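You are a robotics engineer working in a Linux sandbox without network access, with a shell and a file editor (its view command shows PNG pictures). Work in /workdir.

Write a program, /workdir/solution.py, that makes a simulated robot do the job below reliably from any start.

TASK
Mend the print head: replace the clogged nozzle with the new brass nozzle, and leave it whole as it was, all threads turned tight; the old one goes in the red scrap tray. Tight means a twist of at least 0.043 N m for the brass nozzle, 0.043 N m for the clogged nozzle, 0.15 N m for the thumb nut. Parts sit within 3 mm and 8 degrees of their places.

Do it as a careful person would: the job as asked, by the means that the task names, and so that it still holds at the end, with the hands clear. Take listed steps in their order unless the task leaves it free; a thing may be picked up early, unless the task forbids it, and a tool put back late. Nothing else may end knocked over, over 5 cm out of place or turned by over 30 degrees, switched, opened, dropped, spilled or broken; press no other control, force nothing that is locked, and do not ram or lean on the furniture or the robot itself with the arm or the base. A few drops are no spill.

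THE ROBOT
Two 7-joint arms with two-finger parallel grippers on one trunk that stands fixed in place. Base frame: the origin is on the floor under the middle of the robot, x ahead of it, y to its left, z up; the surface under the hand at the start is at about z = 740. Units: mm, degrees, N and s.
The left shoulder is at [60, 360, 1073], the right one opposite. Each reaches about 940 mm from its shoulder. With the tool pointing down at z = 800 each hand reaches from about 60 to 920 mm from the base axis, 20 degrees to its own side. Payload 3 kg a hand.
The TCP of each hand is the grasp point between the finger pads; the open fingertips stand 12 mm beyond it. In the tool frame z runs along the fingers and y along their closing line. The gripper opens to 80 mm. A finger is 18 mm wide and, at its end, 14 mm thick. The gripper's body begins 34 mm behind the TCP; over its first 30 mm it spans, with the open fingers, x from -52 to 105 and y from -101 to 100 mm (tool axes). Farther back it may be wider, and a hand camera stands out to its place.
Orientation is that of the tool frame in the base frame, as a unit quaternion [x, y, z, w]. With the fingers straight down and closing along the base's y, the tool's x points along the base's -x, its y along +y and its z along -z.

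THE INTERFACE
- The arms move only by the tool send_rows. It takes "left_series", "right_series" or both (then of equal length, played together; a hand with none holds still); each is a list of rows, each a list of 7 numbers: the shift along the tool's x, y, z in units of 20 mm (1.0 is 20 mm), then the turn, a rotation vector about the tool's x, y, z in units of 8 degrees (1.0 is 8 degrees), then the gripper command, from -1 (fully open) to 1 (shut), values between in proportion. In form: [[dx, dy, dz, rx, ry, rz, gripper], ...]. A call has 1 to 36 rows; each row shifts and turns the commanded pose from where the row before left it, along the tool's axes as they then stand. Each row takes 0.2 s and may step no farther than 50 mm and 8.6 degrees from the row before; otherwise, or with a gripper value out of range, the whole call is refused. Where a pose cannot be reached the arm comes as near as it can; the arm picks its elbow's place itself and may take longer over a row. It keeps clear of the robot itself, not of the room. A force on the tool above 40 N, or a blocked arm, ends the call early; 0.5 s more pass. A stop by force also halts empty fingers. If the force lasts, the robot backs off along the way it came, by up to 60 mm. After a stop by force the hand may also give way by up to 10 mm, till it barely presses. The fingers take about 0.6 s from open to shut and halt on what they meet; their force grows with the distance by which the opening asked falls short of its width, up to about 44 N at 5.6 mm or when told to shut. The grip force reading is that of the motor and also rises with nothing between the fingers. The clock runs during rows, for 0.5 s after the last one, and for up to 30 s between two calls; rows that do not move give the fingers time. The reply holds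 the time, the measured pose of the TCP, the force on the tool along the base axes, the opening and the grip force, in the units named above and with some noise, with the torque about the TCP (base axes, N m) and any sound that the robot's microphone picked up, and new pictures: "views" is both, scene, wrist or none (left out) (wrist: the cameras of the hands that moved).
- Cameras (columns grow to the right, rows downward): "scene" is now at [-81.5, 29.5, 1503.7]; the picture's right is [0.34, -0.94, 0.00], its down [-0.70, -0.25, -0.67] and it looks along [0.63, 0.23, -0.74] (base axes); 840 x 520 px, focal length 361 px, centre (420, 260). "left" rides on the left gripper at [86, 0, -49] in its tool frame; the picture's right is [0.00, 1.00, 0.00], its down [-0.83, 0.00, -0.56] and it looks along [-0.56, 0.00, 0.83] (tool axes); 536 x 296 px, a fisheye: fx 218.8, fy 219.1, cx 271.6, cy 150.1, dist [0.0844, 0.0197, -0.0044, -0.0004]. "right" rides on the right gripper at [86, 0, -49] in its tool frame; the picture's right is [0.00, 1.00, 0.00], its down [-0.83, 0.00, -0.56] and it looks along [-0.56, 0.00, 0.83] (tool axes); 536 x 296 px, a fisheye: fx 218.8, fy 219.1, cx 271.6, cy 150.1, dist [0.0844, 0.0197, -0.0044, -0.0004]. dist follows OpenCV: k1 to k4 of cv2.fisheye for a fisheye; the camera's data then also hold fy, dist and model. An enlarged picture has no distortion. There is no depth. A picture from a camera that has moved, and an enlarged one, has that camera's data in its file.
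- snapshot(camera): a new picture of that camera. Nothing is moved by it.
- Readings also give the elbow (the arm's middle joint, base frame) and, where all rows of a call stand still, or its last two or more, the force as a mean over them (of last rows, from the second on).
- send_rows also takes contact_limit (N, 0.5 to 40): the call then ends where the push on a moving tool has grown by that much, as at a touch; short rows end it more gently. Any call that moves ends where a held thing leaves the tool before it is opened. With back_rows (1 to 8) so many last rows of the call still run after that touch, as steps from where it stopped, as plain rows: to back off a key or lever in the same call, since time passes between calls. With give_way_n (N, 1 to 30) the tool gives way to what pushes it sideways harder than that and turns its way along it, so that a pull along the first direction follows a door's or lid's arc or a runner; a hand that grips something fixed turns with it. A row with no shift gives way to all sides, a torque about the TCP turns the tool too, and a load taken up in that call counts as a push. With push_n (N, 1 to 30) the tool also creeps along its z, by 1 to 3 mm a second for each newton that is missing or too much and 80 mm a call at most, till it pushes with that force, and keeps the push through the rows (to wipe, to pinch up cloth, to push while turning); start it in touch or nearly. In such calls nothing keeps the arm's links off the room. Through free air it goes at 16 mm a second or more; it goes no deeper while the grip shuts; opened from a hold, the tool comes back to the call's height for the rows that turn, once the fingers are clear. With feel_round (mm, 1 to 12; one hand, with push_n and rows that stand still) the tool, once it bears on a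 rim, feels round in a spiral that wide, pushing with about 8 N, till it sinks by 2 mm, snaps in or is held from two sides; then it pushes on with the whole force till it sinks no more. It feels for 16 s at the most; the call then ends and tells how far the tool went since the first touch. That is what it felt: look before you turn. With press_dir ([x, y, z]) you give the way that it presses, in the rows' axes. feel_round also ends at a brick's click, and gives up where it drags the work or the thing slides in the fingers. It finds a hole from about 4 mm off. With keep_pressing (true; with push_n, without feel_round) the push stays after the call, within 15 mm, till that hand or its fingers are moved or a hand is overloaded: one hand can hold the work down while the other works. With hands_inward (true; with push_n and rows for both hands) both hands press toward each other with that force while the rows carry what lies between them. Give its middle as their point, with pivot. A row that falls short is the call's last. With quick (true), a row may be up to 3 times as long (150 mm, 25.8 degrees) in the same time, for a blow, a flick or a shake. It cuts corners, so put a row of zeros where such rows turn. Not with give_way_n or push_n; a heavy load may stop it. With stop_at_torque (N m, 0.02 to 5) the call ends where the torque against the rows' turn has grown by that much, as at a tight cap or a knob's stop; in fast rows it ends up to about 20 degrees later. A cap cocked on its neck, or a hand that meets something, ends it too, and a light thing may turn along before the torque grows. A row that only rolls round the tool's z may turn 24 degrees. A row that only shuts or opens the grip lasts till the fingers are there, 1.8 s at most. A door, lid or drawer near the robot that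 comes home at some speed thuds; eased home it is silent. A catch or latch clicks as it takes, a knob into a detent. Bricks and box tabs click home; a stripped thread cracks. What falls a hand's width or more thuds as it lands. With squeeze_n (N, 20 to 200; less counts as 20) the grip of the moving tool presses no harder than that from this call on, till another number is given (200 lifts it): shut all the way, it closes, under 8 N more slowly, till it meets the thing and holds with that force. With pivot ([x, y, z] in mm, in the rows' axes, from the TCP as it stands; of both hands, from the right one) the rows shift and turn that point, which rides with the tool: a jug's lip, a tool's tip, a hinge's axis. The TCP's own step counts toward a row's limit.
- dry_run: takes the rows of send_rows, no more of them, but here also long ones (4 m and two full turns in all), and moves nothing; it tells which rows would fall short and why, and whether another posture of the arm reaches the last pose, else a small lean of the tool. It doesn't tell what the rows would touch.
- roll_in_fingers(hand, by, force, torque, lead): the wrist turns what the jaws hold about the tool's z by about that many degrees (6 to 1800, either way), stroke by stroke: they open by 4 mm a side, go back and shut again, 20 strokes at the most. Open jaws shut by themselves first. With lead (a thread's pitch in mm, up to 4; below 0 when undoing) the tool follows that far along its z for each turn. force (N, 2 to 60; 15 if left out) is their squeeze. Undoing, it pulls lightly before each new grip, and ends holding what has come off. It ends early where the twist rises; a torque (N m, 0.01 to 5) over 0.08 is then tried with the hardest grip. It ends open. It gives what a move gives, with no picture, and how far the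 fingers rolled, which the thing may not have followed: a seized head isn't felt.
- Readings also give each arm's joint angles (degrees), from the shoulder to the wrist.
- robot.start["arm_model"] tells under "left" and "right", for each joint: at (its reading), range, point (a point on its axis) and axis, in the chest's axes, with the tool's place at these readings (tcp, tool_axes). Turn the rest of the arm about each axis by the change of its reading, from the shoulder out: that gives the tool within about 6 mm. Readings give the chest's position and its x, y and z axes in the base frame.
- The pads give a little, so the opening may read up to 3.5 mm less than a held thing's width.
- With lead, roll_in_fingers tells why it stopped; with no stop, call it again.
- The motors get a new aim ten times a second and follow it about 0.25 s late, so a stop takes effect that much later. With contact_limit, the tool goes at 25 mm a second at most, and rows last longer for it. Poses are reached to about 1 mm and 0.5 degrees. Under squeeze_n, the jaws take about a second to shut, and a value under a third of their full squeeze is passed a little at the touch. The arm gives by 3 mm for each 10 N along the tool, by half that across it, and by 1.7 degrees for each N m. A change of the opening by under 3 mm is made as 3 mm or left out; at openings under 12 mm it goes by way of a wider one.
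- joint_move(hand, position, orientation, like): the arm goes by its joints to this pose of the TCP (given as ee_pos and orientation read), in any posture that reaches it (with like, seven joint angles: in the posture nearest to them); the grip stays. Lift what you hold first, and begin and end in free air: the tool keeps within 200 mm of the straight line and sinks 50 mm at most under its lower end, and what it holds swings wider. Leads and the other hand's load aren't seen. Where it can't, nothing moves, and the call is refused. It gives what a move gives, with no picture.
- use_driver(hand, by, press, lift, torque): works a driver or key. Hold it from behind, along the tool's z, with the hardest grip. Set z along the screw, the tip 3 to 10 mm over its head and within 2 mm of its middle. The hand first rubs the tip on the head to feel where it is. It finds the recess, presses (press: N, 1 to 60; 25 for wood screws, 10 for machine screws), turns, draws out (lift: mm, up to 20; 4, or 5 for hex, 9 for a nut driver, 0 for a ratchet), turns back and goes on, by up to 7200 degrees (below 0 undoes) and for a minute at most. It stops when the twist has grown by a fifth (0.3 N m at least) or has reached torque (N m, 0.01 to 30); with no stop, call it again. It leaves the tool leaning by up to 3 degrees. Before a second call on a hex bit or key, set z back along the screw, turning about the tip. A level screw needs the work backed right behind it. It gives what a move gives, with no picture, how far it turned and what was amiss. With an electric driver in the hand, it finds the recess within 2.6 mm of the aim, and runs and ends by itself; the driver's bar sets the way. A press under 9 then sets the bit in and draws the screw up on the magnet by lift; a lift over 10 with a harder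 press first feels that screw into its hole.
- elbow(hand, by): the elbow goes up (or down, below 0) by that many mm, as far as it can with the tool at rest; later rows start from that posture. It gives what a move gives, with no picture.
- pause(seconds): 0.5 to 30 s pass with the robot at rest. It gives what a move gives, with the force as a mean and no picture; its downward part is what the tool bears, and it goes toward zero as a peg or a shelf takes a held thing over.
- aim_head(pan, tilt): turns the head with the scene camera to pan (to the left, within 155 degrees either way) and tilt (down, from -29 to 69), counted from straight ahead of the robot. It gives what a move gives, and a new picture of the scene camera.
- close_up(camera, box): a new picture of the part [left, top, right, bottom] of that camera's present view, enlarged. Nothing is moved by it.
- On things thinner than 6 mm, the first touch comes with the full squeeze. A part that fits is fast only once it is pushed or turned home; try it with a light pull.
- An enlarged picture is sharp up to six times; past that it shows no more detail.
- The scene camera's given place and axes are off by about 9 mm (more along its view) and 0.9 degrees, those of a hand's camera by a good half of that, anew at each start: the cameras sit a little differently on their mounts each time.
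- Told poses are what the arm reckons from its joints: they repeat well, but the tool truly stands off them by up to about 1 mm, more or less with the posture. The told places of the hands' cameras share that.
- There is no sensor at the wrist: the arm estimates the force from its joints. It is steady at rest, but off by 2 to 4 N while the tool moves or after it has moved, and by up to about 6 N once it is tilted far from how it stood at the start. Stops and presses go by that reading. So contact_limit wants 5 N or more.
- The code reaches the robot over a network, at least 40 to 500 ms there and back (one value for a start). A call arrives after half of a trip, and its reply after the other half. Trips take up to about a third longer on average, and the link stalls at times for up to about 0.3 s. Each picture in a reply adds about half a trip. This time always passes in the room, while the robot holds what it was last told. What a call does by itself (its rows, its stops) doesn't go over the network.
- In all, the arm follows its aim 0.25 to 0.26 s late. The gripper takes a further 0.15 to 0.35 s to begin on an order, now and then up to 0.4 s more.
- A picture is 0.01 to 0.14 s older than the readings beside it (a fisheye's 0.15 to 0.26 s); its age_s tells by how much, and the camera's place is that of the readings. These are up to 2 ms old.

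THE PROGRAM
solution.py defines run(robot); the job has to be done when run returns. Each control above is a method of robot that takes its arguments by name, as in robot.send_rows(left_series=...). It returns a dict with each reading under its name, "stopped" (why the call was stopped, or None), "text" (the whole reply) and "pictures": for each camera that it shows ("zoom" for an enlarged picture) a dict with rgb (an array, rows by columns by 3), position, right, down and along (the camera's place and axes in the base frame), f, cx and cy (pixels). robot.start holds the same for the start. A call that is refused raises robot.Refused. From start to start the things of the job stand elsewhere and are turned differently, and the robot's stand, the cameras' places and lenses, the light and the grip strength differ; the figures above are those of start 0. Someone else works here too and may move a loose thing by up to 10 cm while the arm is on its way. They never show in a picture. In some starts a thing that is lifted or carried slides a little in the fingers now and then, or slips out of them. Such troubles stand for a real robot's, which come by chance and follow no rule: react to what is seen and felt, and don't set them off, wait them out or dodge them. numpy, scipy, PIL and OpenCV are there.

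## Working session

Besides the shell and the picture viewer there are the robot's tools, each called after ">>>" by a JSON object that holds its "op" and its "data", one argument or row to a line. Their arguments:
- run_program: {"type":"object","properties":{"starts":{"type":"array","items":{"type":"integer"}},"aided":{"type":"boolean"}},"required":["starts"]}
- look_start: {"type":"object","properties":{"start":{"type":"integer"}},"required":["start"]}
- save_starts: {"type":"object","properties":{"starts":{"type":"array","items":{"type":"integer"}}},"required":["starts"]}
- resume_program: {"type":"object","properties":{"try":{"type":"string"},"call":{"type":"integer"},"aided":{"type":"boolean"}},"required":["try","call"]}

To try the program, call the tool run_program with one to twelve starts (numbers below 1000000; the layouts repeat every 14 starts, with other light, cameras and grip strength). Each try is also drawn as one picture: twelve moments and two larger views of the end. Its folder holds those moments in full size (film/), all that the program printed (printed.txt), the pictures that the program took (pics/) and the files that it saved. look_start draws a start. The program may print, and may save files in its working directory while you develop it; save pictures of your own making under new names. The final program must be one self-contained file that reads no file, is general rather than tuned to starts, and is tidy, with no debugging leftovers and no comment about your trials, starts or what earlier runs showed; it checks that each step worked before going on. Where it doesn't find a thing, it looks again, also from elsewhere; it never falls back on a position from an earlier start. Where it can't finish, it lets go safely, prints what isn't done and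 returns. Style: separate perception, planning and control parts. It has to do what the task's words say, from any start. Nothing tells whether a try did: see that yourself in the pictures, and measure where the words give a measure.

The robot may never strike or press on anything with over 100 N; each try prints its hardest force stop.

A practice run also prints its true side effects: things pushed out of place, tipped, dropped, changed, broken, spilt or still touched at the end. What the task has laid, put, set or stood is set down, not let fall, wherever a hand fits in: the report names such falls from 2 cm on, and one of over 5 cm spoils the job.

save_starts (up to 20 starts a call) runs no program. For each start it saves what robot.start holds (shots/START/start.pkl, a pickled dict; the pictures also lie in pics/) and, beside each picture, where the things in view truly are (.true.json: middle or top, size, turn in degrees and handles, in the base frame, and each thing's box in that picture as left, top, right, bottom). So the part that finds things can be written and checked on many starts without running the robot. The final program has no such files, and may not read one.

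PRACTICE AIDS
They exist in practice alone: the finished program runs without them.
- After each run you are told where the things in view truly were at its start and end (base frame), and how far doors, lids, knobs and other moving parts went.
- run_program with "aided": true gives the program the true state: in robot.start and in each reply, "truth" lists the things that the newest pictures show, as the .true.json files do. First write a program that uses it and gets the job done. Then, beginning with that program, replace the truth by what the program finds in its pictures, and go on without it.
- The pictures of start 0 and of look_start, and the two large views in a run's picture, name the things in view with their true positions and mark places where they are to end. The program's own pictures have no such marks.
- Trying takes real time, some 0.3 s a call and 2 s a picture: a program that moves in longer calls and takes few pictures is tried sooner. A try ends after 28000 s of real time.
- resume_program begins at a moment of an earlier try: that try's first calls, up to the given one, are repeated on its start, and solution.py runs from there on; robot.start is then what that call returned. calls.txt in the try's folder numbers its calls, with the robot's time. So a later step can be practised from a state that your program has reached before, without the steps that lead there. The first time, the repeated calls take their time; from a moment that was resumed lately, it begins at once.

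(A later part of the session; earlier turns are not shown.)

>>> {"op": "run_program", "data": {
  "starts": [14,15,16,17,19,20,21,24,25,26],
  "aided": true
}}

```text
start 14: the program ran to its end; ended at 1001 s after 319 calls; force stops 0; side effects: none; picture: runs/016_start14/film.png
truly, at the start (base frame, mm): fan duct middle [680.0, 103.0, 846.0], turned -90.0 degrees; brass nozzle middle [575.0, 117.0, 746.0], turned -143.0 degrees; silicone sock middle [680.0, 100.0, 840.0], turned -90.0 degrees; thumb nut middle [680.0, 148.0, 852.0], turned -90.0 degrees; red scrap tray top [669.0, 293.0, 744.0], turned -59.0 degrees; red scrap tray middle [669.0, 293.0, 751.0], turned -59.0 degrees
truly, at the end (base frame, mm): fan duct middle [681.0, 103.0, 846.0], turned -90.0 degrees; brass nozzle middle [680.0, 100.0, 839.0], turned 132.0 degrees; thumb nut middle [680.0, 148.0, 852.0], turned -100.0 degrees; clogged nozzle middle [676.0, 293.0, 751.0], turned -60.0 degrees; red scrap tray top [669.0, 292.0, 744.0], turned -59.0 degrees
[319] The print head is mended.
calls 319 time 1000.7 cpu 20

start 15: the program ran to its end; ended at 1175 s after 367 calls; force stops 0; side effects: none; picture: runs/016_start15/film.png
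truly, at the start (base frame, mm): fan duct middle [680.0, 53.0, 846.0], turned -90.0 degrees; brass nozzle middle [580.0, -33.0, 746.0], turned -104.0 degrees; thumb nut middle [680.0, 98.0, 852.0], turned -90.0 degrees; red scrap tray top [746.0, 204.0, 744.0], turned 170.0 degrees; red scrap tray middle [746.0, 204.0, 751.0], turned 170.0 degrees
truly, at the end (base frame, mm): fan duct middle [681.0, 53.0, 846.0], turned -90.0 degrees; brass nozzle middle [680.0, 50.0, 839.0], turned -154.0 degrees; thumb nut middle [680.0, 98.0, 852.0], turned -65.0 degrees; clogged nozzle middle [750.0, 204.0, 751.0], turned -31.0 degrees; red scrap tray top [745.0, 201.0, 744.0], turned 170.0 degrees
[217] Setback: the brass nozzle is not down on its seat
[367] The print head is mended.
calls 367 time 1174.5 cpu 22

start 16: the program ran to its end; ended at 1096 s after 308 calls; force stops 1, the hardest at 40 N; side effects: none; picture: runs/016_start16/film.png
truly, at the start (base frame, mm): fan duct middle [680.0, 103.0, 846.0], turned -90.0 degrees; brass nozzle middle [772.0, 29.0, 746.0], turned 20.0 degrees; silicone sock middle [680.0, 100.0, 840.0], turned -90.0 degrees; thumb nut middle [680.0, 148.0, 852.0], turned -90.0 degrees; red scrap tray top [587.0, 240.0, 744.0], turned -88.0 degrees; red scrap tray middle [587.0, 240.0, 751.0], turned -88.0 degrees
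truly, at the end (base frame, mm): fan duct middle [680.0, 103.0, 846.0], turned -90.0 degrees; brass nozzle middle [680.0, 100.0, 839.0], turned -113.0 degrees; silicone sock middle [680.0, 100.0, 840.0], turned -138.0 degrees; thumb nut middle [680.0, 148.0, 852.0], turned -111.0 degrees; clogged nozzle middle [585.0, 239.0, 751.0], turned -61.0 degrees; red scrap tray top [587.0, 240.0, 744.0], turned -88.0 degrees
[91] Setback: the left arm was stopped: stopped in row 8 (left hand): the force on the tool passed its limit at 40 
[295] Setback: the thumb nut has not come tight: the arm has no room for the strokes
[300] Setback: the left arm was stopped: stopped in row 9 (left hand): the arm was blocked (forearm on something out
[301] Setback: the left arm was stopped: stopped in row 3 (left hand): the arm was blocked (forearm on something out
[302] Setback: the left arm was stopped: stopped in row 2 (left hand): the arm was blocked (forearm on something out
[303] Setback: the left arm was stopped: stopped in row 2 (left hand): the arm was blocked (forearm on something out
[304] Setback: the left arm was stopped: stopped in row 2 (left hand): the arm was blocked (forearm on something out
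[308] Not done: fit the thumb nut; check the clogged nozzle in the tray
calls 308 time 1096.4 cpu 24

start 17: the program ran to its end; ended at 1763 s after 678 calls; force stops 0; side effects: none; picture: runs/016_start17/film.png
truly, at the start (base frame, mm): fan duct middle [730.0, 3.0, 846.0], turned -90.0 degrees; brass nozzle middle [693.0, -147.0, 746.0], turned -84.0 degrees; thumb nut middle [730.0, 48.0, 852.0], turned -90.0 degrees; red scrap tray top [751.0, 150.0, 744.0], turned -161.0 degrees; red scrap tray middle [751.0, 150.0, 751.0], turned -161.0 degrees
truly, at the end (base frame, mm): fan duct middle [627.0, 20.0, 748.0], turned -30.0 degrees; brass nozzle middle [730.0, 0.0, 839.0], turned 151.0 degrees; silicone sock middle [668.0, 260.0, 752.0], turned 149.0 degrees; thumb nut middle [629.0, 100.0, 748.0], turned -91.0 degrees; clogged nozzle middle [749.0, 151.0, 751.0], turned -32.0 degrees; red scrap tray top [751.0, 150.0, 744.0], turned -161.0 degrees
[119] Setback: the silicone sock has slipped out of the fingers
[338] Setback: the thing keeps changing its place
[363] Setback: the thing keeps changing its place
[385] Setback: the thing keeps changing its place
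[497] Setback: the silicone sock does not come to lie in a way that lets it be fitted
[616] Setback: the silicone sock does not come to lie in a way that lets it be fitted
[671] Setback: the left arm was stopped: stopped in row 24 (left hand): the held thing left the tool; the commanded 
[672] Setback: the silicone sock has slipped out of the fingers
[675] Setback: the left arm was stopped: stopped in row 18 (left hand): the arm was blocked; the commanded pose is n
[676] Setback: the left arm was stopped: stopped in row 2 (left hand): the arm was blocked; the commanded pose is no
[678] Not done: fit the silicone sock; fit the fan duct; fit the thumb nut; check the clogged nozzle in the tray
calls 678 time 1762.7 cpu 390

start 19: the program ran to its end; ended at 717 s after 236 calls; force stops 0; side effects: none; picture: runs/016_start19/film.png
truly, at the start (base frame, mm): fan duct middle [780.0, 53.0, 846.0], turned -90.0 degrees; brass nozzle middle [659.0, 108.0, 746.0], turned -82.0 degrees; thumb nut middle [780.0, 98.0, 852.0], turned -90.0 degrees; red scrap tray top [765.0, 280.0, 744.0], turned -105.0 degrees
truly, at the end (base frame, mm): fan duct middle [655.0, 253.0, 748.0], turned -91.0 degrees; brass nozzle middle [780.0, 50.0, 839.0], turned -163.0 degrees; silicone sock middle [780.0, 50.0, 840.0], turned -23.0 degrees; thumb nut middle [660.0, 169.0, 748.0], turned -94.0 degrees; clogged nozzle middle [766.0, 277.0, 751.0], turned 1.0 degrees; red scrap tray top [765.0, 279.0, 744.0], turned -105.0 degrees
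[231] Setback: no hand can get at the fan duct
[232] Setback: no hand can get at the fan duct
[233] Setback: no hand can get at the fan duct
[233] Setback: no hand can get at the fan duct
[233] Setback: no hand can get at the fan duct
[233] Setback: no hand can get at the fan duct
[236] Not done: fit the fan duct; fit the thumb nut; check the clogged nozzle in the tray
calls 236 time 716.7 cpu 11

start 20: the program ran to its end; ended at 1023 s after 333 calls; force stops 0; side effects: none; picture: runs/016_start20/film.png
truly, at the start (base frame, mm): fan duct middle [680.0, 3.0, 846.0], turned -90.0 degrees; brass nozzle middle [614.0, -118.0, 746.0], turned -22.0 degrees; silicone sock middle [680.0, 0.0, 840.0], turned -90.0 degrees; thumb nut middle [680.0, 48.0, 852.0], turned -90.0 degrees; red scrap tray top [638.0, 150.0, 744.0], turned 29.0 degrees; red scrap tray middle [638.0, 150.0, 751.0], turned 29.0 degrees
truly, at the end (base frame, mm): fan duct middle [679.0, 3.0, 846.0], turned -90.0 degrees; brass nozzle middle [680.0, 0.0, 839.0], turned -152.0 degrees; silicone sock middle [680.0, 0.0, 840.0], turned -62.0 degrees; thumb nut middle [680.0, 48.0, 852.0], turned -107.0 degrees; clogged nozzle middle [636.0, 148.0, 751.0], turned -61.0 degrees; red scrap tray top [637.0, 150.0, 744.0], turned 29.0 degrees
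[255] Setback: the fan duct does not go onto its seat
[333] The print head is mended.
calls 333 time 1022.7 cpu 15

start 21: the program ran to its end; ended at 753 s after 279 calls; force stops 1, the hardest at 51 N; side effects: none; picture: runs/016_start21/film.png
truly, at the start (base frame, mm): fan duct middle [680.0, 3.0, 846.0], turned -90.0 degrees; brass nozzle middle [652.0, -235.0, 746.0], turned 96.0 degrees; thumb nut middle [680.0, 48.0, 852.0], turned -90.0 degrees; red scrap tray top [704.0, 260.0, 744.0], turned -89.0 degrees; red scrap tray middle [704.0, 260.0, 751.0], turned -89.0 degrees
truly, at the end (base frame, mm): fan duct middle [597.0, 126.0, 748.0], turned -1.0 degrees; brass nozzle middle [579.0, -70.0, 747.0], turned -27.0 degrees; silicone sock middle [562.0, -68.0, 752.0], turned -114.0 degrees; thumb nut middle [579.0, 20.0, 748.0], turned -92.0 degrees; red scrap tray top [704.0, 260.0, 744.0], turned -89.0 degrees
[97] Setback: the left arm was stopped: stopped in row 8 (left hand): the force on the tool passed its limit at 51 
[207] Setback: the brass nozzle does not go onto its seat
[233] Setback: the brass nozzle has not come tight: the grip shut on nothing
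[241] Setback: the brass nozzle has not come tight: the jaws are shut, and hold nothing
[250] Setback: the brass nozzle has not come tight: the jaws are shut, and hold nothing
[263] Setback: the brass nozzle has not come tight: the jaws are shut, and hold nothing
[275] Setback: the brass nozzle has not come tight: the jaws are shut, and hold nothing
[279] Not done: fit the brass nozzle; fit the silicone sock; fit the fan duct; fit the thumb nut; check the clogged 
calls 279 time 753.2 cpu 17

start 24: the program ran to its end; ended at 759 s after 341 calls; force stops 0; side effects: none; picture: runs/016_start24/film.png
truly, at the start (base frame, mm): fan duct middle [780.0, 103.0, 846.0], turned -90.0 degrees; brass nozzle middle [708.0, 26.0, 746.0], turned -45.0 degrees; thumb nut middle [780.0, 148.0, 852.0], turned -90.0 degrees; red scrap tray top [703.0, 294.0, 744.0], turned -81.0 degrees; red scrap tray middle [703.0, 294.0, 751.0], turned -81.0 degrees
truly, at the end (base frame, mm): fan duct middle [679.0, -38.0, 748.0], turned -60.0 degrees; brass nozzle middle [678.0, 19.0, 747.0], turned -155.0 degrees; silicone sock middle [680.0, 100.0, 752.0], turned -60.0 degrees; thumb nut middle [680.0, 159.0, 748.0], turned -91.0 degrees; clogged nozzle middle [705.0, 297.0, 751.0], turned -30.0 degrees; red scrap tray top [703.0, 293.0, 744.0], turned -81.0 degrees
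[267] Setback: the brass nozzle has not come tight: the jaws are shut, and hold nothing
[286] Setback: the brass nozzle has not come tight: the jaws are shut, and hold nothing
[303] Setback: the brass nozzle has not come tight: the jaws are shut, and hold nothing
[314] Setback: the brass nozzle has not come tight: the jaws are shut, and hold nothing
[324] Setback: the brass nozzle has not come tight: the jaws are shut, and hold nothing
[338] Setback: the brass nozzle has not come tight: the jaws are shut, and hold nothing
[341] Not done: fit the brass nozzle; fit the silicone sock; fit the fan duct; fit the thumb nut; check the clogged 
calls 341 time 759.0 cpu 24

start 25: the program ran to its end; ended at 1075 s after 332 calls; force stops 0; side effects: none; picture: runs/016_start25/film.png
truly, at the start (base frame, mm): fan duct middle [549.0, 412.0, 846.0], turned -45.0 degrees; brass nozzle middle [526.0, 312.0, 746.0], turned -77.0 degrees; thumb nut middle [517.0, 444.0, 852.0], turned -45.0 degrees; red scrap tray top [717.0, 367.0, 744.0], turned 0.0 degrees; leaflet middle [692.0, 733.0, 873.0], turned -34.0 degrees
truly, at the end (base frame, mm): fan duct middle [549.0, 412.0, 846.0], turned -45.0 degrees; brass nozzle middle [551.0, 410.0, 839.0], turned -168.0 degrees; silicone sock middle [551.0, 410.0, 840.0], turned -60.0 degrees; thumb nut middle [517.0, 444.0, 852.0], turned 26.0 degrees; clogged nozzle middle [716.0, 370.0, 751.0], turned -32.0 degrees; red scrap tray top [717.0, 367.0, 744.0], turned 0.0 degrees
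[332] The print head is mended.
calls 332 time 1075.0 cpu 21

start 26: the program ran to its end; ended at 815 s after 273 calls; force stops 0; side effects: none; picture: runs/016_start26/film.png
truly, at the start (base frame, mm): fan duct middle [730.0, -47.0, 846.0], turned -90.0 degrees; brass nozzle middle [819.0, 24.0, 746.0], turned -93.0 degrees; thumb nut middle [730.0, -2.0, 852.0], turned -90.0 degrees; red scrap tray top [692.0, 146.0, 744.0], turned -67.0 degrees; red scrap tray middle [692.0, 146.0, 751.0], turned -67.0 degrees
truly, at the end (base frame, mm): fan duct middle [632.0, -88.0, 748.0], turned -150.0 degrees; brass nozzle middle [934.0, -175.0, 747.0], turned -115.0 degrees; silicone sock middle [651.0, -270.0, 752.0], turned -120.0 degrees; thumb nut middle [651.0, -171.0, 748.0], turned 142.0 degrees; clogged nozzle middle [686.0, 146.0, 751.0], turned 121.0 degrees; red scrap tray top [693.0, 146.0, 744.0], turned -67.0 degrees
[222] Setback: the brass nozzle has not come tight: the jaws are shut, and hold nothing
[232] Setback: the brass nozzle has not come tight: the jaws are shut, and hold nothing
[239] Setback: the brass nozzle has not come tight: the jaws are shut, and hold nothing
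[247] Setback: the brass nozzle has not come tight: the jaws are shut, and hold nothing
[258] Setback: the brass nozzle has not come tight: the jaws are shut, and hold nothing
[267] Setback: the brass nozzle has not come tight: the jaws are shut, and hold nothing
[273] Not done: fit the brass nozzle; fit the silicone sock; fit the fan duct; fit the thumb nut; check the clogged 
calls 273 time 815.0 cpu 20
```

```bash
cd /workdir; cat > dev/tr.sh <<'E'
#!/bin/bash
# tr.sh run from to [a]: compact trace
f=/workdir/runs/$1/trace.txt
if [ "$4" = a ]; then g='^$'; else g=' \. send\|= choose\|> locate\|   truth'; fi
awk -v a=$2 -v b=$3 '$1>=a && $1<=b' $f | grep -v "$g" | sed -E "s/^ *([0-9]+) +[0-9.]+/\1/; s/\{'contact_limit': 6.0\}/CL/; s/the force on the tool changed by as much as was asked.*/TOUCH/; s/\[ +/[/g; s/([0-9.]) +([-0-9])/\1 \2/g; s/ +$//; s/ +\]/]/g; s/is_about \.\. 2//" | cut -c1-${W:-170}
E
chmod +x dev/tr.sh; dev/tr.sh 016_start16 82 93 a; echo; dev/tr.sh 016_start21 91 99 a
```

```text
82   = in_hand pic83 duct [-0.3 -0. 15.5]z[0 0 -100]y0 -> ([-0.3 -0.1 15.5]z[0 1 -100]y0 0.88)
82      truth [679.0, 103.0, 877.0] yaw -90.0 tilt 0 mine [679.5 103.3 877.] tilt 0.1 intool [2.6 -0.5 7.2]
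82  > put_aside left
82   > set_down left plan
82    = choose left -> <c2.7 [599.9 -20.1 755.8] s-180 l0 w62 q[35,43,0,100,0,38,35]>
83    . send l 27  [599.7 -20.1 788.8] s-180 l0 w 49.0 F [-1.4 -0.9 1.] [41 43 -7 100 7  38 31]
84    . send l 1  [599.3 -19.9 787.5] s180 l0 w 49.0 F [-1. -1.1 1.3]
85    . send l 2  [599.3 -19.9 787.7] s180 l0 w 49.0 F [-0.9 -1.2 1.4]
86    = in_hand pic87 duct [-0.3 -0.1 15.5]z[0 1 -100]y0 -> ([-0.3 -0. 15.5]z[0 1 -100]y0 0.88)
86       truth [596.0, -20.0, 780.0] yaw 0.0 tilt 0 mine [596.4 -19.8 780.5] tilt 0.0 intool [3.3 -0.2 7.7]
86    = choose left -> <c2.3 [599.9 -20.2 755.8] s-180 l0 w62 q[35,43,0,100,0,38,35]>
87     . send l 8 CL [600.9 -21. 758.9] s-180 l0 w 49.0 F [0.5 -0.7 2.2]
88     . send l 4 CL [600.3 -20.5 755.7] s180 l0 w 49.0 F [-0.9 -2.7 2.5]
88    = lower left [599.9 -20.2 754.3]z[0 1 -100]y-180 4 -> 1.40
89    . send l 1  [600.2 -20.3 754.5] s180 l0 w 61.9 F [-0.4 -2.3 0.5]
90    . send l 6  [599.9 -20.5 786.6] s180 l0 w 61.9 F [0.2 -0.3 1.4]
90   = set_down  -> True
90 > take_off sock
90  > pull_off left sock
90   > reach_seat left sock
90    = choose left (nut duct sock clogged) -> <c0.2 [680.1 100. 850.3] s-135 l-0 w34 q[21,34,2,98,-1,47,69]>
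91    . send l 8  [662.1 64.5 855.9] s-145 l1 w 34.3 F [-0.9 -3.7 0.5]   the force on the tool passed its limit at 40 N (the reading {}
91   ! reach_seat Setback('the left arm was stopped: stopped in row 8 (left hand): the force on the tool passed its limit at 40 N (the readings are from after the stop); 
91  ! pull_off Setback('the left arm was stopped: stopped in row 8 (left hand): the force on the tool passed its limit at 40 N (the readings are from after the stop); the
91 ! take_off Setback('the left arm was stopped: stopped in row 8 (left hand): the force on the tool passed its limit at 40 N (the readings are from after the stop); the 
91 PRINT Setback: the left arm was stopped: stopped in row 8 (left hand): the force on the tool passed its limit at 40 N (the readings are from after the stop); the comma
91 > back_off
92  . send l 6  [661.8 65.3 890.3] s-145 l1 w 34.0 F [-1.7 -1. 1.6]
92 > take_off sock
92  > pull_off left sock
92   > reach_seat left sock
92    = choose left (nut duct sock clogged) -> <c0.1 [680.1 100. 850.3] s-135 l-0 w34 q[21,34,2,98,-1,47,69]>
93    . send l 4  [680. 100. 882.9] s-134 l-0 w 34.0 F [-0.9 -1.4 1.6]

91    . send l 1  [599.1 119.6 788.4] s180 l0 w 49.0 F [0.7 -0.1 1.6]
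92    . send l 1  [599.3 118.6 788.3] s-180 l-0 w 49.0 F [0.5 1.7 1.9]
93     . send l 8 CL [599.7 119.4 759.2] s180 l0 w 49.0 F [-0.6 -0.1 1.5]
94     . send l 4 CL [599.1 120. 756.] s-180 l0 w 49.0 F [-0.3 1.2 2.2]   TOUCH
94    = lower left [599.2 119.3 754.6]z[0 1 -100]y-180 4 -> 1.40
95    . send l 1  [599.1 120. 756.] s-180 l0 w 61.9 F [-0.2 1.1 2.]
96    . send l 6  [599. 120.1 787.7] s-180 l0 w 61.9 F [1. 1.3 1.1]
96   = set_down  -> True
96 > take_off sock
96  > pull_off left sock
96   > reach_seat left sock
96    = choose left (nut duct sock clogged) -> <c0.2 [679.8 -0.4 850.7] s135 l0 w34 q[28,42,2,85,-2,53,-14]>
97    . send l 8  [659.5 45.8 845.6] s147 l3 w 34.8 F [4. 4.2 3.6]   the force on the tool passed its limit at 51 N (the reading {}
97   ! reach_seat Setback('the left arm was stopped: stopped in row 8 (left hand): the force on the tool passed its limit at 51 N (the readings are from after the stop); 
97  ! pull_off Setback('the left arm was stopped: stopped in row 8 (left hand): the force on the tool passed its limit at 51 N (the readings are from after the stop); the
97 ! take_off Setback('the left arm was stopped: stopped in row 8 (left hand): the force on the tool passed its limit at 51 N (the readings are from after the stop); the 
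97 PRINT Setback: the left arm was stopped: stopped in row 8 (left hand): the force on the tool passed its limit at 51 N (the readings are from after the stop); the comma
97 > back_off
98  . send l 6  [657.5 44.4 879.1] s147 l3 w 34.0 F [0.6 0.4 1.1]
98 > take_off sock
98  > pull_off left sock
98   > reach_seat left sock
98    = choose left (nut duct sock clogged) -> <c0.1 [679.8 -0.4 850.7] s135 l0 w34 q[28,42,2,85,-2,53,-14]>
99    . send l 3  [679.6 -0.3 883.1] s135 l-0 w 34.0 F [0.5 0.7 0.7]
```

```bash
cd /workdir && dev/tr.sh 016_start16 286 301 a
```

```text
286   . send l 1  [678.9 147.4 876.7] s-179 l0 w 24.5 F [-0.5 -0.8 0.3]
287   . send l 1  [679. 147.6 876.2] s-179 l0 w 24.5 F [-0.4 -0.7 0.3]
288    . send l 3 CL [679.6 149.4 872.2] s-179 l-0 w 24.5 F [-0.3 -0.6 1.7]
289    . send l 5 CL [679.1 148. 868.4] s-179 l0 w 24.5 F [-2.1 -1.6 1.3]   TOUCH
289   = lower left [679.4 148.1 867.2]z[0 1 -100]y-179 3 2 -> 1.24
289  = seat  -> True
289  > fasten left nut
290   . roll l 0 {'by': 1800, 'lead': 0.8, 'force': 20, 'torque': 0.22} [680.5 147.9 867.3] s-59 l-0 w 39.1 F [-0.5 -1.2 1.6] [-19 43 44 101 -38 51 -198]  {'fingers rolle
291   . send l 1  [680.6 147.9 867.2] s-59 l-0 w 39.1 F [-0.8 -1.5 1.2]
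292   . send l 1  [680.3 148.4 867.6] s-59 l-0 w 39.1 F [0. -2.1 1.3]
293   . roll l 0 {'by': 1800, 'lead': 0.8, 'force': 20, 'torque': 0.22} [680.1 149.1 867.9] s-60 l-0 w 39.4 F [-0.4 -1.9 2.2] [-20 43 44 101 -38 52 -198]  {'fingers rolle
294   . send l 1  [680. 148. 867.8] s-60 l-0 w 39.4 F [-0.4 -1.2 1.8]
295   . roll l 0 {'by': 1800, 'lead': 0.8, 'force': 20, 'torque': 0.22} [680.2 150.1 869.6] s-86 l0 w 24.1 F [-0.8 -1.8 2.5] [-39 75 79 98 -76 77 -210] the arm has no roo
295  ! fasten Setback('the thumb nut has not come tight: the arm has no room for the strokes')
295 ! put_on Setback('the thumb nut has not come tight: the arm has no room for the strokes')
295 PRINT Setback: the thumb nut has not come tight: the arm has no room for the strokes
295 > back_off
296  . send l 1  [680.3 150.1 869.6] s-86 l0 w 36.0 F [-0.4 -2.5 1.8]
297  . send l 6  [680.3 150.3 904.8] s-86 l0 w 36.0 F [-0.9 -1.1 0.9]
297 > put_on nut
297  > fasten left nut
297   > reach_seat left nut
297    = choose left (nut duct sock clogged) -> <c0.5 [680.1 148. 867.6] s45 l-0 w37 q[17,30,2,103,-1,47,-115]>
298    . send l 36  [680.4 152. 998.4] s-85 l0 w 36.0 F [0. -1.9 -0.1] [-38 89 105 94 -88 105 -209]
299    . send l 27  [759.3 159.4 1140.3] s-40 l5 w 36.0 F [0. 0.4 -0.3] [-8 71 99 25 -61 114 -189]
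299    > swing_over left <c0.5 [680.1 148. 867.6] s45 l-0 w37 q[17,30,2,103,-1,47,-115]>
300     . send l 9  [524.8 212.4 1041.9] s-40 l5 w 36.0 F [-0.5 -0.3 0.]   the arm was blocked (forearm on something outside); the com {'the left forearm leant on somethi
300    ! swing_over Setback('the left arm was stopped: stopped in row 9 (left hand): the arm was blocked (forearm on something outside); the commanded pose is now the mea
300   ! reach_seat Setback('the left arm was stopped: stopped in row 9 (left hand): the arm was blocked (forearm on something outside); the commanded pose is now the meas
300  ! fasten Setback('the left arm was stopped: stopped in row 9 (left hand): the arm was blocked (forearm on something outside); the commanded pose is now the measured 
300 ! put_on Setback('the left arm was stopped: stopped in row 9 (left hand): the arm was blocked (forearm on something outside); the commanded pose is now the measured o
300 PRINT Setback: the left arm was stopped: stopped in row 9 (left hand): the arm was blocked (forearm on something outside); the commanded pose is now the measured one
300 > back_off
300 > put_on nut
300  > fasten left nut
300   > reach_seat left nut
300    = choose left (nut duct sock clogged) -> <c0.5 [680.1 148. 867.6] s90 l0 w37 q[16,30,3,103,-2,47,-70]>
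301    . send l 36  [508.1 204.4 1061.3] s-41 l5 w 36.0 F [-0.4 -0.8 0.7] [-71 80 107 126 -49 86 -162]  the arm was blocked (forearm on something outside); the com {'the 
301   ! reach_seat Setback('the left arm was stopped: stopped in row 3 (left hand): the arm was blocked (forearm on something outside); the commanded pose is now the meas
301  ! fasten Setback('the left arm was stopped: stopped in row 3 (left hand): the arm was blocked (forearm on something outside); the commanded pose is now the measured 
301 ! put_on Setback('the left arm was stopped: stopped in row 3 (left hand): the arm was blocked (forearm on something outside); the commanded pose is now the measured o
301 PRINT Setback: the left arm was stopped: stopped in row 3 (left hand): the arm was blocked (forearm on something outside); the commanded pose is now the measured one
301 > back_off
301 > put_on nut
301  > fasten left nut
301   > reach_seat left nut
301    = choose left (nut duct sock clogged) -> <c0.5 [680.1 148. 867.6] s90 l0 w37 q[16,30,3,103,-2,47,-70]>
```

```bash
cd /workdir && dev/tr.sh 016_start24 236 268 a | grep -v "> locate\|= choose"; echo;  dev/tr.sh 016_start21 188 234
```

```text
236   . send l 1  [772.5 97.3 878.2] s20 l65 w 11.8 F [-2.2 -1. -2.3]
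237   . send l 1  [772.4 96.7 879.1] s20 l65 w 11.8 F [-2.6 -0.9 -2.1]
238   . send l 1  [772.4 96.8 879.] s20 l65 w 11.8 F [-2.6 -0.9 -2.1]
239   . send l 2  [772.4 96.8 879.] s20 l65 w 11.8 F [-2.6 -0.9 -2.1]
240   = in_hand pic241 brass [-21.2 0.2 18.5]z[91 0 -42]y0 -> ([-21.2 0. 18.5]z[91 0 -42]y0 0.37)
240      truth [779.0, 99.0, 871.0] yaw -150.0 tilt 14 mine [779.8 99.5 870.5] tilt 0.5 intool [-4.4 0.2 9.7]
241   . send l 1  [772.5 96.9 879.2] s20 l65 w 11.8 F [-2.7 -0.8 -1.7]
242   . send l 1  [772.4 96.5 878.9] s21 l65 w 11.8 F [-2.5 -1.2 -1.5]
243   . send l 1  [772.3 97.7 879.1] s20 l65 w 11.8 F [-2.7 -1. -1.2]
244   . send l 1  [772.5 97.2 879.2] s20 l65 w 11.8 F [-2.1 -0.9 -0.7]
245   . send l 1  [772.4 96.5 869.8] s20 l66 w 11.8 F [-3.2 -0.7 -0.9]
246   . send l 1  [772.5 97. 869.5] s20 l65 w 11.8 F [-3.5 -0.9 -1.3]
247   . send l 1  [772.4 96.8 869.6] s20 l65 w 11.8 F [-3.6 -0.8 -1.3]
248   . send l 1  [772.4 96.8 870.4] s20 l65 w 11.8 F [-3.7 -0.8 -2.]
249    . send l 7 CL [772.8 96.8 866.5] s20 l65 w 11.8 F [-3.4 -0.3 -0.6]   TOUCH
250    . send l 5 CL [772.7 97. 866.4] s20 l65 w 11.8 F [-3.2 0.5 -0.3]   TOUCH
250   = lower left [772.4 97. 852.]z[85 31 -42]y20 3 2 -> 14.42
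251   . send l 8 {'push_n': 8, 'press_dir': '..', 'feel_round': 4} [769.3 91.7 853.] s20 l65 w 11.8 F [-3.2 -0.7 1.1]   it sank and bears again, or is held from two sides
252   . send l 6 {'push_n': 1, 'press_dir': '..'} [769.3 91.6 853.] s20 l65 w 11.8 F [-3.2 -0.4 3.1]
253   . send l 1  [769.4 91.5 851.9] s20 l65 w 21.8 F [-2.6 -0.6 -0.1]
254   . send l 6  [770. 91.8 883.8] s20 l65 w 21.8 F [-2.7 -0.1 -1.4]
254  = seat  -> True
254  > fasten left brass
254   > reach_seat left brass
255    . send l 20  [779. 99.1 887.6] s65 l0 w 24.8 F [0.1 -0.4 0.3] [8 54 19 66 -17 63 -88]
256    . send l 2  [779.4 100. 888.] s65 l0 w 24.8 F [-0.1 0.1 0.6]
257    . send l 1  [779.5 98.8 887.] s65 l-0 w 24.8 F [0.1 0.4 0.1]
258    . send l 1  [780.4 99.9 887.1] s65 l-0 w 24.8 F [0.3 0.1 -0.1]
259    . send l 1  [780.5 100. 887.3] s65 l0 w 24.8 F [0.4 0.4 0.3]
260    . send l 1  [779.1 99.7 886.9] s65 l-0 w 24.8 F [0.5 -0.1 0.5]
261     . send l 7 CL [779.8 98.5 860.4] s65 l0 w 24.8 F [-0.1 -0.1 -0.3]
262     . send l 5 CL [780. 99.9 855.7] s66 l-0 w 24.8 F [0.2 0.1 0.4]
262    = lower left [779.8 99.6 855.3]z[0 0 -100]y65 1.50 -> 0.41
263    . send l 1  [779.9 99.9 855.6] s65 l-0 w 24.8 F [0.4 -0.2 0.1]
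264    . send l 1  [780.2 99.7 855.2] s65 l0 w 24.8 F [0.3 0.2 -0.7]
265    . send l 1  [779.8 99.5 854.7] s65 l-0 w 24.8 F [-0.1 -0.3 -1.1]
266    . send l 1  [779.4 99.2 855.7] s65 l0 w 24.8 F [-0.1 -0.4 -0.6]
267   . roll l 0 {'by': 1800, 'lead': 0.8, 'force': 20, 'torque': 0.07} [779.2 99.3 855.7] s65 l0 w 0.0 F [-0.3 -0.4 -0.4] [8 56 18 66 -18 60 -87] the jaws are shut, and 
267  ! fasten Setback('the brass nozzle has not come tight: the jaws are shut, and hold nothing')
267 ! put_on Setback('the brass nozzle has not come tight: the jaws are shut, and hold nothing')
267 PRINT Setback: the brass nozzle has not come tight: the jaws are shut, and hold nothing
267 > back_off
268  . send l 1  [779.2 99.3 855.7] s65 l0 w 25.9 F [-0.3 -0.4 -0.4]

188   = in_hand pic189 brass [-24.2 0.1 7.5]z[100 -1 0]y15 -> ([-24.2 0.5 7.5]z[100 -2 0]y15 0.75)
192   = in_hand pic193 brass [-24.2 0.5 7.5]z[100 -2 0]y15 -> ([-23.4 0.1 12.4]z[97 -1 -25]y1 0.54)
196   = in_hand pic197 brass [-23.4 0.1 12.4]z[97 -1 -25]y1 -> ([-23.4 0.2 12.4]z[97 -2 -25]y0 0.47)
205   = lower left [673.9 -1.7 851.4]z[95 18 -25]y7 3 2 -> 13.35
207  ! seat Setback('the brass nozzle does not go onto its seat')
207 ! put_on Setback('the brass nozzle does not go onto its seat')
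207 PRINT Setback: the brass nozzle does not go onto its seat
207 > back_off
208 > put_on brass
208  > seat left brass
209   = in_hand pic210 brass [-23.4 0.2 12.4]z[97 -2 -25]y0 -> ([-20.9 0.3 20.7]z[87 -2 -50]y0 0.52)
213   = in_hand pic214 brass [-20.9 0.3 20.7]z[87 -2 -50]y0 -> ([-20.9 0.3 20.7]z[87 -1 -50]y1 0.41)
221   = lower left [672.8 -3. 854.1]z[81 31 -50]y20 3 2 -> 1.57
223  = seat  -> True
223  > fasten left brass
223   > reach_seat left brass
232    = lower left [679.8 -0.4 856.]z[0 0 -100]y95 1.50 -> 0.00
233   . roll l 0 {'by': 1800, 'lead': 0.8, 'force': 20, 'torque': 0.07} [669.1 -1.7 860.2] s115 l0 w 0.6 F [0.3 -0.3 2.1] [19 44 14 87 -12 52 -28] the grip shut on nothin
233  ! fasten Setback('the brass nozzle has not come tight: the grip shut on nothing')
233 ! put_on Setback('the brass nozzle has not come tight: the grip shut on nothing')
233 PRINT Setback: the brass nozzle has not come tight: the grip shut on nothing
233 > back_off
```

```bash
cd /workdir && for s in 14 15 16 17 19 20 21 24 25 26; do echo "== $s"; grep -A1 "in_hand.*brass" runs/016_start$s/trace.txt | grep -v '^--' | paste - - | sed -E 's/^ *([0-9]+) +[0-9.]+ += in_hand pic[0-9]+ brass .*-> /\1 /; s/[0-9]+ +[0-9.]+ +truth \[[^]]*\] yaw [-0-9.]+//; s/mine \[[^]]*\]//; s/ +/ /g' | tail -5; done
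```

```text
== 14
175 ([25. -0.7 4.4]z[-98 2 18]y-2 0.49) 	 tilt 90 tilt 90.4 intool [6.1 0.1 7.3]
193 ([-23. 0.1 12.1]z[ 99 0 -17]y0 0.74) 	 tilt 90 tilt 90.0 intool [-4.6 0.1 9.8]
196 ([-23. 0.6 12.1]z[ 98 -2 -17]y-1 0.64) 	 tilt 0 tilt 1.2 intool [-5.2 -0. 9.6]
== 15
175 ([-24.9 0. 7.3]z[100 0 0]y-115 0.81) 	 tilt 90 tilt 90.1 intool [-6.2 -1. 7.5]
190 ([-23.8 0.7 10.5]z[100 -2 -9]y-3 0.82) 	 tilt 90 tilt 90.1 intool [-5.4 -0.9 8.5]
195 ([-23.8 0.5 10.5]z[100 -2 -9]y-3 0.61) 	 tilt 1 tilt 0.2 intool [-6.4 -0.3 8.1]
== 16
153 ([-24.5 0.9 7. ]z[100 -5 1]y173 0.53) 	 tilt 90 tilt 90.5 intool [-6.7 0.3 7.2]
170 ([-24.6 -0.8 6.8]z[100 3 0]y2 0.69) 	 tilt 90 tilt 90.0 intool [-6.1 -0.1 7.1]
174 ([-24.6 -0.3 6.8]z[100 1 0]y1 0.64) 	 tilt 2 tilt 0.9 intool [-6.6 -0.3 8.5]
== 17
191 ([-23.6 -0. 0.7]z[97 0 26]y179 0.44) 	 tilt 0 tilt 14.8 intool [-5.5 0.4 7.6]
197 ([-24.4 0.1 6.9]z[100 -1 0]y141 0.83) 	 tilt 75 tilt 75.2 intool [-6.2 0.1 7.6]
204 ([-24.4 0.4 6.9]z[100 -2 0]y141 0.73) 	 tilt 90 tilt 89.9 intool [-5.7 -0. 7. ]
227 ([-25.3 -0.1 7.3]z[100 0 0]y105 0.70) 	 tilt 90 tilt 90.4 intool [-6.4 -0.4 7.5]
232 ([-25.3 -0.1 7.3]z[100 1 0]y106 0.36) 	 tilt 1 tilt 0.5 intool [-6.2 -0.6 7.5]
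== 19
181 ([-22.9 0. 13.1]z[ 99 0 -17]y1 0.63) 	 tilt 89 tilt 90.0 intool [-5.6 -1. 10.9]
184 ([-22.9 0. 13.1]z[ 99 0 -17]y1 0.61) 	 tilt 1 tilt 0.1 intool [-5. 0.4 10.1]
== 20
160 ([-21.7 0. 16. ]z[ 96 0 -29]y-1 0.67) 	 tilt 90 tilt 90.1 intool [-4.1 -0.9 11.1]
166 ([-21.7 0. 16. ]z[ 96 0 -29]y-1 0.77) 	 tilt 1 tilt 0.2 intool [-4.6 0.6 10.2]
== 21
188 ([-24.2 0.5 7.5]z[100 -2 0]y15 0.75) 	 tilt 90 tilt 89.8 intool [-5.3 -0.5 6.7]
192 ([-23.4 0.1 12.4]z[ 97 -1 -25]y1 0.54) 	 tilt 2 tilt 14.6 intool [-4.9 0.1 6.5]
196 ([-23.4 0.2 12.4]z[ 97 -2 -25]y0 0.47) 	 tilt 14 tilt 0.2 intool [-4.3 -0.6 7.2]
209 ([-20.9 0.3 20.7]z[ 87 -2 -50]y0 0.52) 	 tilt 7 tilt 16.0 intool [-4. -0.3 7.4]
213 ([-20.9 0.3 20.7]z[ 87 -1 -50]y1 0.41) 	 tilt 23 tilt 0.5 intool [-3.4 -0.1 8. ]
== 24
184 ([ -1.1 -24.5 8.7]z[ 8 100 1]y-8 0.21) 	 tilt 92 tilt 90.8 intool [ 1.5 -0.5 9. ]
207 ([-23.4 -0.3 12.9]z[ 98 1 -18]y2 0.33) 	 tilt 90 tilt 90.0 intool [-4.9 -0.2 9.4]
212 ([-23.4 -0.3 12.9]z[ 98 1 -18]y2 0.32) 	 tilt 90 tilt 89.9 intool [-5.4 0.5 9.6]
232 ([-21.2 0.2 18.5]z[ 91 0 -42]y0 0.61) 	 tilt 90 tilt 75.3 intool [-5.2 -0.4 9.6]
240 ([-21.2 0. 18.5]z[ 91 0 -42]y0 0.37) 	 tilt 14 tilt 0.5 intool [-4.4 0.2 9.7]
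== 25
169 ([-25.3 0.2 1. ]z[94 0 34]y-179 0.85) 	 tilt 90 tilt 89.8 intool [-8. -0.1 7.6]
192 ([-24.7 0.2 7.4]z[100 -1 0]y40 0.92) 	 tilt 90 tilt 90.0 intool [-6. -1. 7.7]
197 ([-24.7 -0.5 7.4]z[100 1 0]y40 0.49) 	 tilt 1 tilt 0.9 intool [-5.8 0.1 7.5]
== 26
176 ([14.3 -1. 24.9]z[-77 3 -64]y166 0.65) 	 tilt 90 tilt 90.5 intool [-0.6 0.1 12.8]
196 ([-20.1 -0.1 21.8]z[ 85 0 -52]y-17 0.63) 	 tilt 90 tilt 75.5 intool [-4.6 0.5 10.9]
199 ([-20.1 -0.1 21.8]z[ 85 0 -52]y-17 0.83) 	 tilt 14 tilt 0.2 intool [-4.6 -0.5 11.7]
```

```bash
cd /workdir && dev/tr.sh 016_start17 108 119 a | grep -v "> locate\|= choose" | head -30; W=200 dev/tr.sh 016_start17 119 135; grep -A1 "in_hand" runs/016_start17/trace.txt | grep -v '^--' | paste - - | sed -E 's/^ *([0-9]+) +[0-9.]+ += in_hand pic[0-9]+ ([a-z]+) .*-> /\1 \2 /; s/[0-9]+ +[0-9.]+ +truth \[[^]]*\] yaw [-0-9.]+//; s/mine \[[^]]*\]//; s/ +/ /g' | awk '$1<420'
```

```text
108    . send l 2  [729.2 -0.3 882.7] s135 l0 w 34.0 F [0.7 -0.7 -0.4]
109    . send l 1  [730.1 -0.3 883.1] s136 l-0 w 34.0 F [1. -1.1 -0.2]
110    . send l 1  [729.6 -1. 882.1] s136 l-0 w 34.0 F [1.1 -0.8 0.1]
111    . send l 1  [729.9 -0.7 882.2] s135 l0 w 34.0 F [0.8 -0.7 -0.3]
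112    . send l 1  [730. -0.6 882.4] s136 l0 w 34.0 F [1. -0.1 -0.2]
113     . send l 7 CL [729.1 0.2 856.6] s135 l0 w 34.0 F [0. -1.1 1.2]
114     . send l 6 CL [729. 0.1 849.3] s135 l0 w 34.0 F [0.2 0.1 -0.3]
114    = lower left [729.5 -0.5 850.5]z[0 0 -100]y135 1.50 -> -1.23
115    . send l 1  [729.1 -0.7 850.7] s135 l0 w 34.0 F [-0.3 1.4 -1.1]
116   . send l 1 {'squeeze_n': 20} [730.1 -0.3 851.2] s135 l0 w 22.1 F [0.9 0.3 -0.8]
117   . send l 14  [729.7 -0.9 891.3] s135 l0 w 22.1 F [-0.7 0. -0.7] [22 51 9  68 -8 62 -13]  {'heard': 'pop'}
118   = in_hand pic119 sock [0.3 0. 22.7]z[0 0 -100]y45 -> ([0.3 -0.1 22.7]z[0 0 -100]y45 0.73)
118      truth [730.0, -1.0, 880.0] yaw -90.0 tilt 0 mine [729.4 -0.8 880.6] tilt 0.1 intool [-0.3 0.1 11.3]
118  > put_aside left
118   > set_down left plan
119    . send l 18  [689.2 215.7 912.4] s-175 l-0 w 0.9 F [0.2 0.2 -0.1] [14 27 -1 105 0  48 17]  the held thing left the tool; the commanded pose is now the {'heard': 't
119   ! set_down Setback('the silicone sock has slipped out of the fingers')
119  ! put_aside Setback('the silicone sock has slipped out of the fingers')
119 ! take_off Setback('the silicone sock has slipped out of the fingers')
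119 PRINT Setback: the silicone sock has slipped out of the fingers
119 > back_off
119   ! set_down Setback('the silicone sock has slipped out of the fingers')
119  ! put_aside Setback('the silicone sock has slipped out of the fingers')
119 ! take_off Setback('the silicone sock has slipped out of the fingers')
119 PRINT Setback: the silicone sock has slipped out of the fingers
119 > back_off
121 > take_off sock
121  > find sock
123   > scan left sock [729.5 -0.5 795.5] 1.50
125    = search pic126 sock 740.53 <lambda> .. 2 -> ((0.71 [689.5 223.4 751.5]z[38 -93 0]y13) (0.66 [697.8 202.7 751.5]z[-37 93 0]y11) (0.60 [698.5 201.1 751.5]z[-37 93 0]y-44) (0.60 [698.5 201.1 751.
125   = scan  -> True
125 > take_off clogged
125  > pull_off left clogged
125   > reach_seat left clogged
131    = lower left [729.5 -0.5 855.8]z[0 0 -100]y165 1.50 -> -0.13
132   . roll l 0 {'by': -1800, 'lead': -0.8, 'force': 20} [729.6 -0.6 858.] s-105 l0 w 19.8 F [1.2 -0.5 -0.4] [35 54 -11 68 10 59 99]  {'fingers rolled': -990.0, 'strokes': 7}
69 nut ([-0.3 -0.1 23.3]z[ 0 0 -100]y90 0.48) 	 tilt 0 tilt 0.4 intool [ 0.2 -0.3 15. ]
75 nut ([-0.3 -0.1 23.3]z[ 0 0 -100]y90 0.65) 	 tilt 1 tilt 0.2 intool [-0.4 -0.3 15.4]
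91 duct ([ 0.3 -0.2 15.5]z[ 0 0 -100]y0 0.80) 	 tilt 1 tilt 0.2 intool [3.5 0.7 8. ]
95 duct ([ 0.3 -0.2 15.5]z[ 0 0 -100]y-0 0.80) 	 tilt 0 tilt 0.2 intool [3.2 0.1 7.2]
118 sock ([ 0.3 -0.1 22.7]z[ 0 0 -100]y45 0.73) 	 tilt 0 tilt 0.1 intool [-0.3 0.1 11.3]
140 clogged ([ 0.3 0.2 35.1]z[ 0 0 -100]y75 0.01) 	 tilt 0 tilt 0.4 intool [ 0.2 0.4 17.4]
146 clogged ([ 0.3 -0.3 35.1]z[ 0 0 -100]y75 0.00) 	 tilt 35 tilt 34.8 intool [-0. -0.4 17.3]
173 brass ([ 3.2 -24.5 9. ]z[ -4 100 0]y2 0.23) 	 tilt 91 tilt 90.1 intool [ 3.4 -0.1 9.4]
187 brass ([-24.4 -0.2 6.8]z[100 0 0]y29 0.88) 	 tilt 90 tilt 90.0 intool [-6.5 0. 7.6]
191 brass ([-23.6 -0. 0.7]z[97 0 26]y179 0.44) 	 tilt 0 tilt 14.8 intool [-5.5 0.4 7.6]
197 brass ([-24.4 0.1 6.9]z[100 -1 0]y141 0.83) 	 tilt 75 tilt 75.2 intool [-6.2 0.1 7.6]
204 brass ([-24.4 0.4 6.9]z[100 -2 0]y141 0.73) 	 tilt 90 tilt 89.9 intool [-5.7 -0. 7. ]
227 brass ([-25.3 -0.1 7.3]z[100 0 0]y105 0.70) 	 tilt 90 tilt 90.4 intool [-6.4 -0.4 7.5]
232 brass ([-25.3 -0.1 7.3]z[100 1 0]y106 0.36) 	 tilt 1 tilt 0.5 intool [-6.2 -0.6 7.5]
276 sock ([ 7.7 -0.1 13.9]z[-76 1 -65]y180 0.60) 	 tilt 145 tilt 24.3 intool [-1.3 0.2 6.3]
306 sock ([ 0.1 -0.1 22.1]z[ 0 -1 -100]y165 0.48) 	 tilt 179 tilt 0.2 intool [-1.3 -0.2 10.3]
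409 sock ([ 3. -0. 21.6]z[-22 0 -98]y-165 0.81) 	 tilt 179 tilt 13.0 intool [ 0.6 0.5 10.8]
413 sock ([ 3. -0.1 21.6]z[-22 0 -98]y-164 0.88) 	 tilt 168 tilt 0.3 intool [ 0.5 -0.5 10.7]
```

```bash
cd /workdir && W=210 dev/tr.sh 016_start17 258 340 | grep -v "> pick\|= pick\|> put_aside\|> set_down\|= set_down" | head -60; grep -h "heard" runs/016_start*/trace.txt | sed -E "s/.*'heard': //" | sort | uniq -c; grep -n "held thing left" runs/016_start17/trace.txt | cut -c1-250
```

```text
262     = search pic263 sock 740.53  -> ((0.62 [690.4 223.5 751.6]z[39 -92 0]y-43) (0.62 [699.8 201.4 751.6]z[-39 92 0]y-43) (0.21 [696.2 212.8 740.5]z[0 0 100]y-93) (0.19 [696.1 212.7 764.5]z[0 0 -100]y-81))
262       located [690.4 223.5 751.6]z[40 -92 0]y-18 truth [695.0, 213.0, 751.0] -158.0 90
267    = lower left [695.9 210.6 757.]z[-20 46 -87]y113 2 -> -0.23
276    = in_hand pic277 sock [9.1 -0. 11.6]z[-87 0 -50]y180 -> ([7.7 -0.1 13.9]z[-76 1 -65]y180 0.60)
278    = lower left [665.9 262.4 759.3]z[21 -37 -91]y120 4 -> 1.88
281   = search pic282 sock 740.53  -> ((0.65 [661.9 268.5 764.3]z[0 0 -100]y-54) (0.61 [662.9 266.6 740.6]z[0 0 100]y-61) (0.35 [667.2 254.4 751.5]z[-34 94 0]y-65) (0.25 [657. 276. 751.6]z[53 -85 0]y-55))
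281     located [661.9 268.5 764.3]z[0 0 -100]y-54 truth [663.0, 267.0, 752.0] 131.0 180
288     = search pic289 sock 740.53  -> ((0.65 [662.9 266.4 740.5]z[0 0 100]y-86) (0.36 [662.7 268.7 764.3]z[0 0 -100]y-91) (0.35 [662.4 253.7 751.6]z[4 100 0]y-97) (0.29 [663.3 277.7 751.6]z[-4 -100 0]y-97))
288       located [662.9 266.4 740.5]z[0 0 100]y-86 truth [663.0, 267.0, 752.0] 131.0 180
292     = search pic293 sock 740.53  -> ((0.63 [663.1 267. 740.5]z[0 0 100]y-106) (0.62 [663.1 267.1 764.5]z[0 0 -100]y-108) (0.46 [661.1 253. 751.5]z[14 99 0]y82) (0.41 [666.9 276.1 751.5]z[-38 -92 0]y62))
292       located [663.1 267. 740.5]z[0 0 100]y-83 truth [663.0, 267.0, 752.0] 131.0 180
298    = lower left [663.1 267. 762.5]z[0 0 -100]y82 2 -> 0.18
306    = in_hand pic307 sock [0.1 0.1 22.1]z[0 -1 -100]y165 -> ([0.1 -0.1 22.1]z[0 -1 -100]y165 0.48)
312    = lower left [668. 259.3 761.1]z[0 -1 -100]y165 4 -> 1.49
315   = search pic316 sock 740.53  -> ((0.75 [666.9 259.6 764.7]z[0 0 -100]y-19) (0.63 [667.4 259.4 740.6]z[0 0 100]y-17) (0.40 [680.4 252.7 751.5]z[-89 45 0]y156) (0.35 [658.3 261.6 751.5]z[97 -23 0]y169))
315     located [666.9 259.6 764.7]z[0 0 -100]y-19 truth [669.0, 259.0, 752.0] -144.0 180
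320     = search pic321 sock 740.53  -> ((0.67 [668.3 258.4 740.5]z[0 0 100]y-95) (0.62 [668.5 260.1 764.3]z[0 0 -100]y-77) (0.33 [665.5 245.9 751.5]z[22 98 0]y-111) (0.28 [670.7 269.4 751.5]z[-22 -98 0]y-113))
320       located [668.3 258.4 740.5]z[0 0 100]y-95 truth [669.0, 259.0, 752.0] -144.0 180
324     = search pic325 sock 740.53  -> ((0.65 [668.6 259.1 764.6]z[0 0 -100]y-112) (0.62 [668.5 259. 740.6]z[0 0 100]y-119) (0.50 [661.1 246.9 751.5]z[52 85 0]y56) (0.44 [673.6 267.4 751.5]z[-52 -85 0]y56))
324       located [668.6 259.1 764.6]z[0 0 -100]y-112 truth [669.0, 259.0, 752.0] -144.0 180
329     = search pic330 sock 740.53  -> ((0.67 [668. 258.6 740.6]z[0 0 100]y-116) (0.55 [668.3 259.4 764.2]z[0 0 -100]y-111) (0.35 [657.9 269.6 751.6]z[95 -33 0]y161) (0.30 [661.3 247.7 751.5]z[52 86 0]y-105))
329       located [668. 258.6 740.6]z[0 0 100]y-116 truth [669.0, 259.0, 752.0] -144.0 180
334     = search pic335 sock 740.53  -> ((0.66 [668.7 259.5 764.6]z[0 0 -100]y-106) (0.62 [668.7 259.3 740.6]z[0 0 100]y-112) (0.51 [663.5 246.2 751.4]z[37 93 0]y68) (0.45 [672.3 268.5 751.4]z[-37 -93 0]y68))
334       located [668.7 259.5 764.6]z[0 0 -100]y-106 truth [669.0, 259.0, 752.0] -144.0 180
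338     = search pic339 sock 740.53  -> ((0.68 [668.2 258.6 740.4]z[0 0 100]y-105) (0.62 [668.8 260.4 764.3]z[0 0 -100]y-109) (0.33 [661.4 269.8 751.5]z[91 -42 0]y155) (0.31 [665.3 246.3 751.6]z[23 97 0]y-101))
338       located [668.2 258.6 740.4]z[0 0 100]y-105 truth [669.0, 259.0, 752.0] -144.0 180
338   ! pick Setback('the thing keeps changing its place')
338  ! pick_anyhow Setback('the thing keeps changing its place')
338 ! put_on Setback('the thing keeps changing its place')
338 PRINT Setback: the thing keeps changing its place
338 > back_off
339 > put_on sock
     10 'pop'}
      6 'snap'}
      1 'thud'}
179: 119  358.3    . send l 18  [689.2 215.7 912.4] s-175 l-0 w 0.9 F [ 0.2  0.2 -0.1] [ 14  27  -1 105   0  48  17]  the held thing left the tool; the commanded pose is now the {'heard': 'thud'}
42317: 671 1745.5    . send l 24  [668.3 259.4 795.4] s165 l0 w 10.9 F [0.8 0.6 0.7] [ 44  43 -35 109  38  40 -29]  the held thing left the tool; the commanded pose is now the {}
42318: 671 1745.5   ! set_down Setback('the left arm was stopped: stopped in row 24 (left hand): the held thing left the tool; the commanded pose is now the measured one')
42319: 671 1745.5  ! put_aside Setback('the left arm was stopped: stopped in row 24 (left hand): the held thing left the tool; the commanded pose is now the measured one')
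42320: 671 1745.5 ! put_on Setback('the left arm was stopped: stopped in row 24 (left hand): the held thing left the tool; the commanded pose is now the measured one')
42321: 671 1745.5 PRINT Setback: the left arm was stopped: stopped in row 24 (left hand): the held thing left the tool; the commanded pose is now the measured one
```

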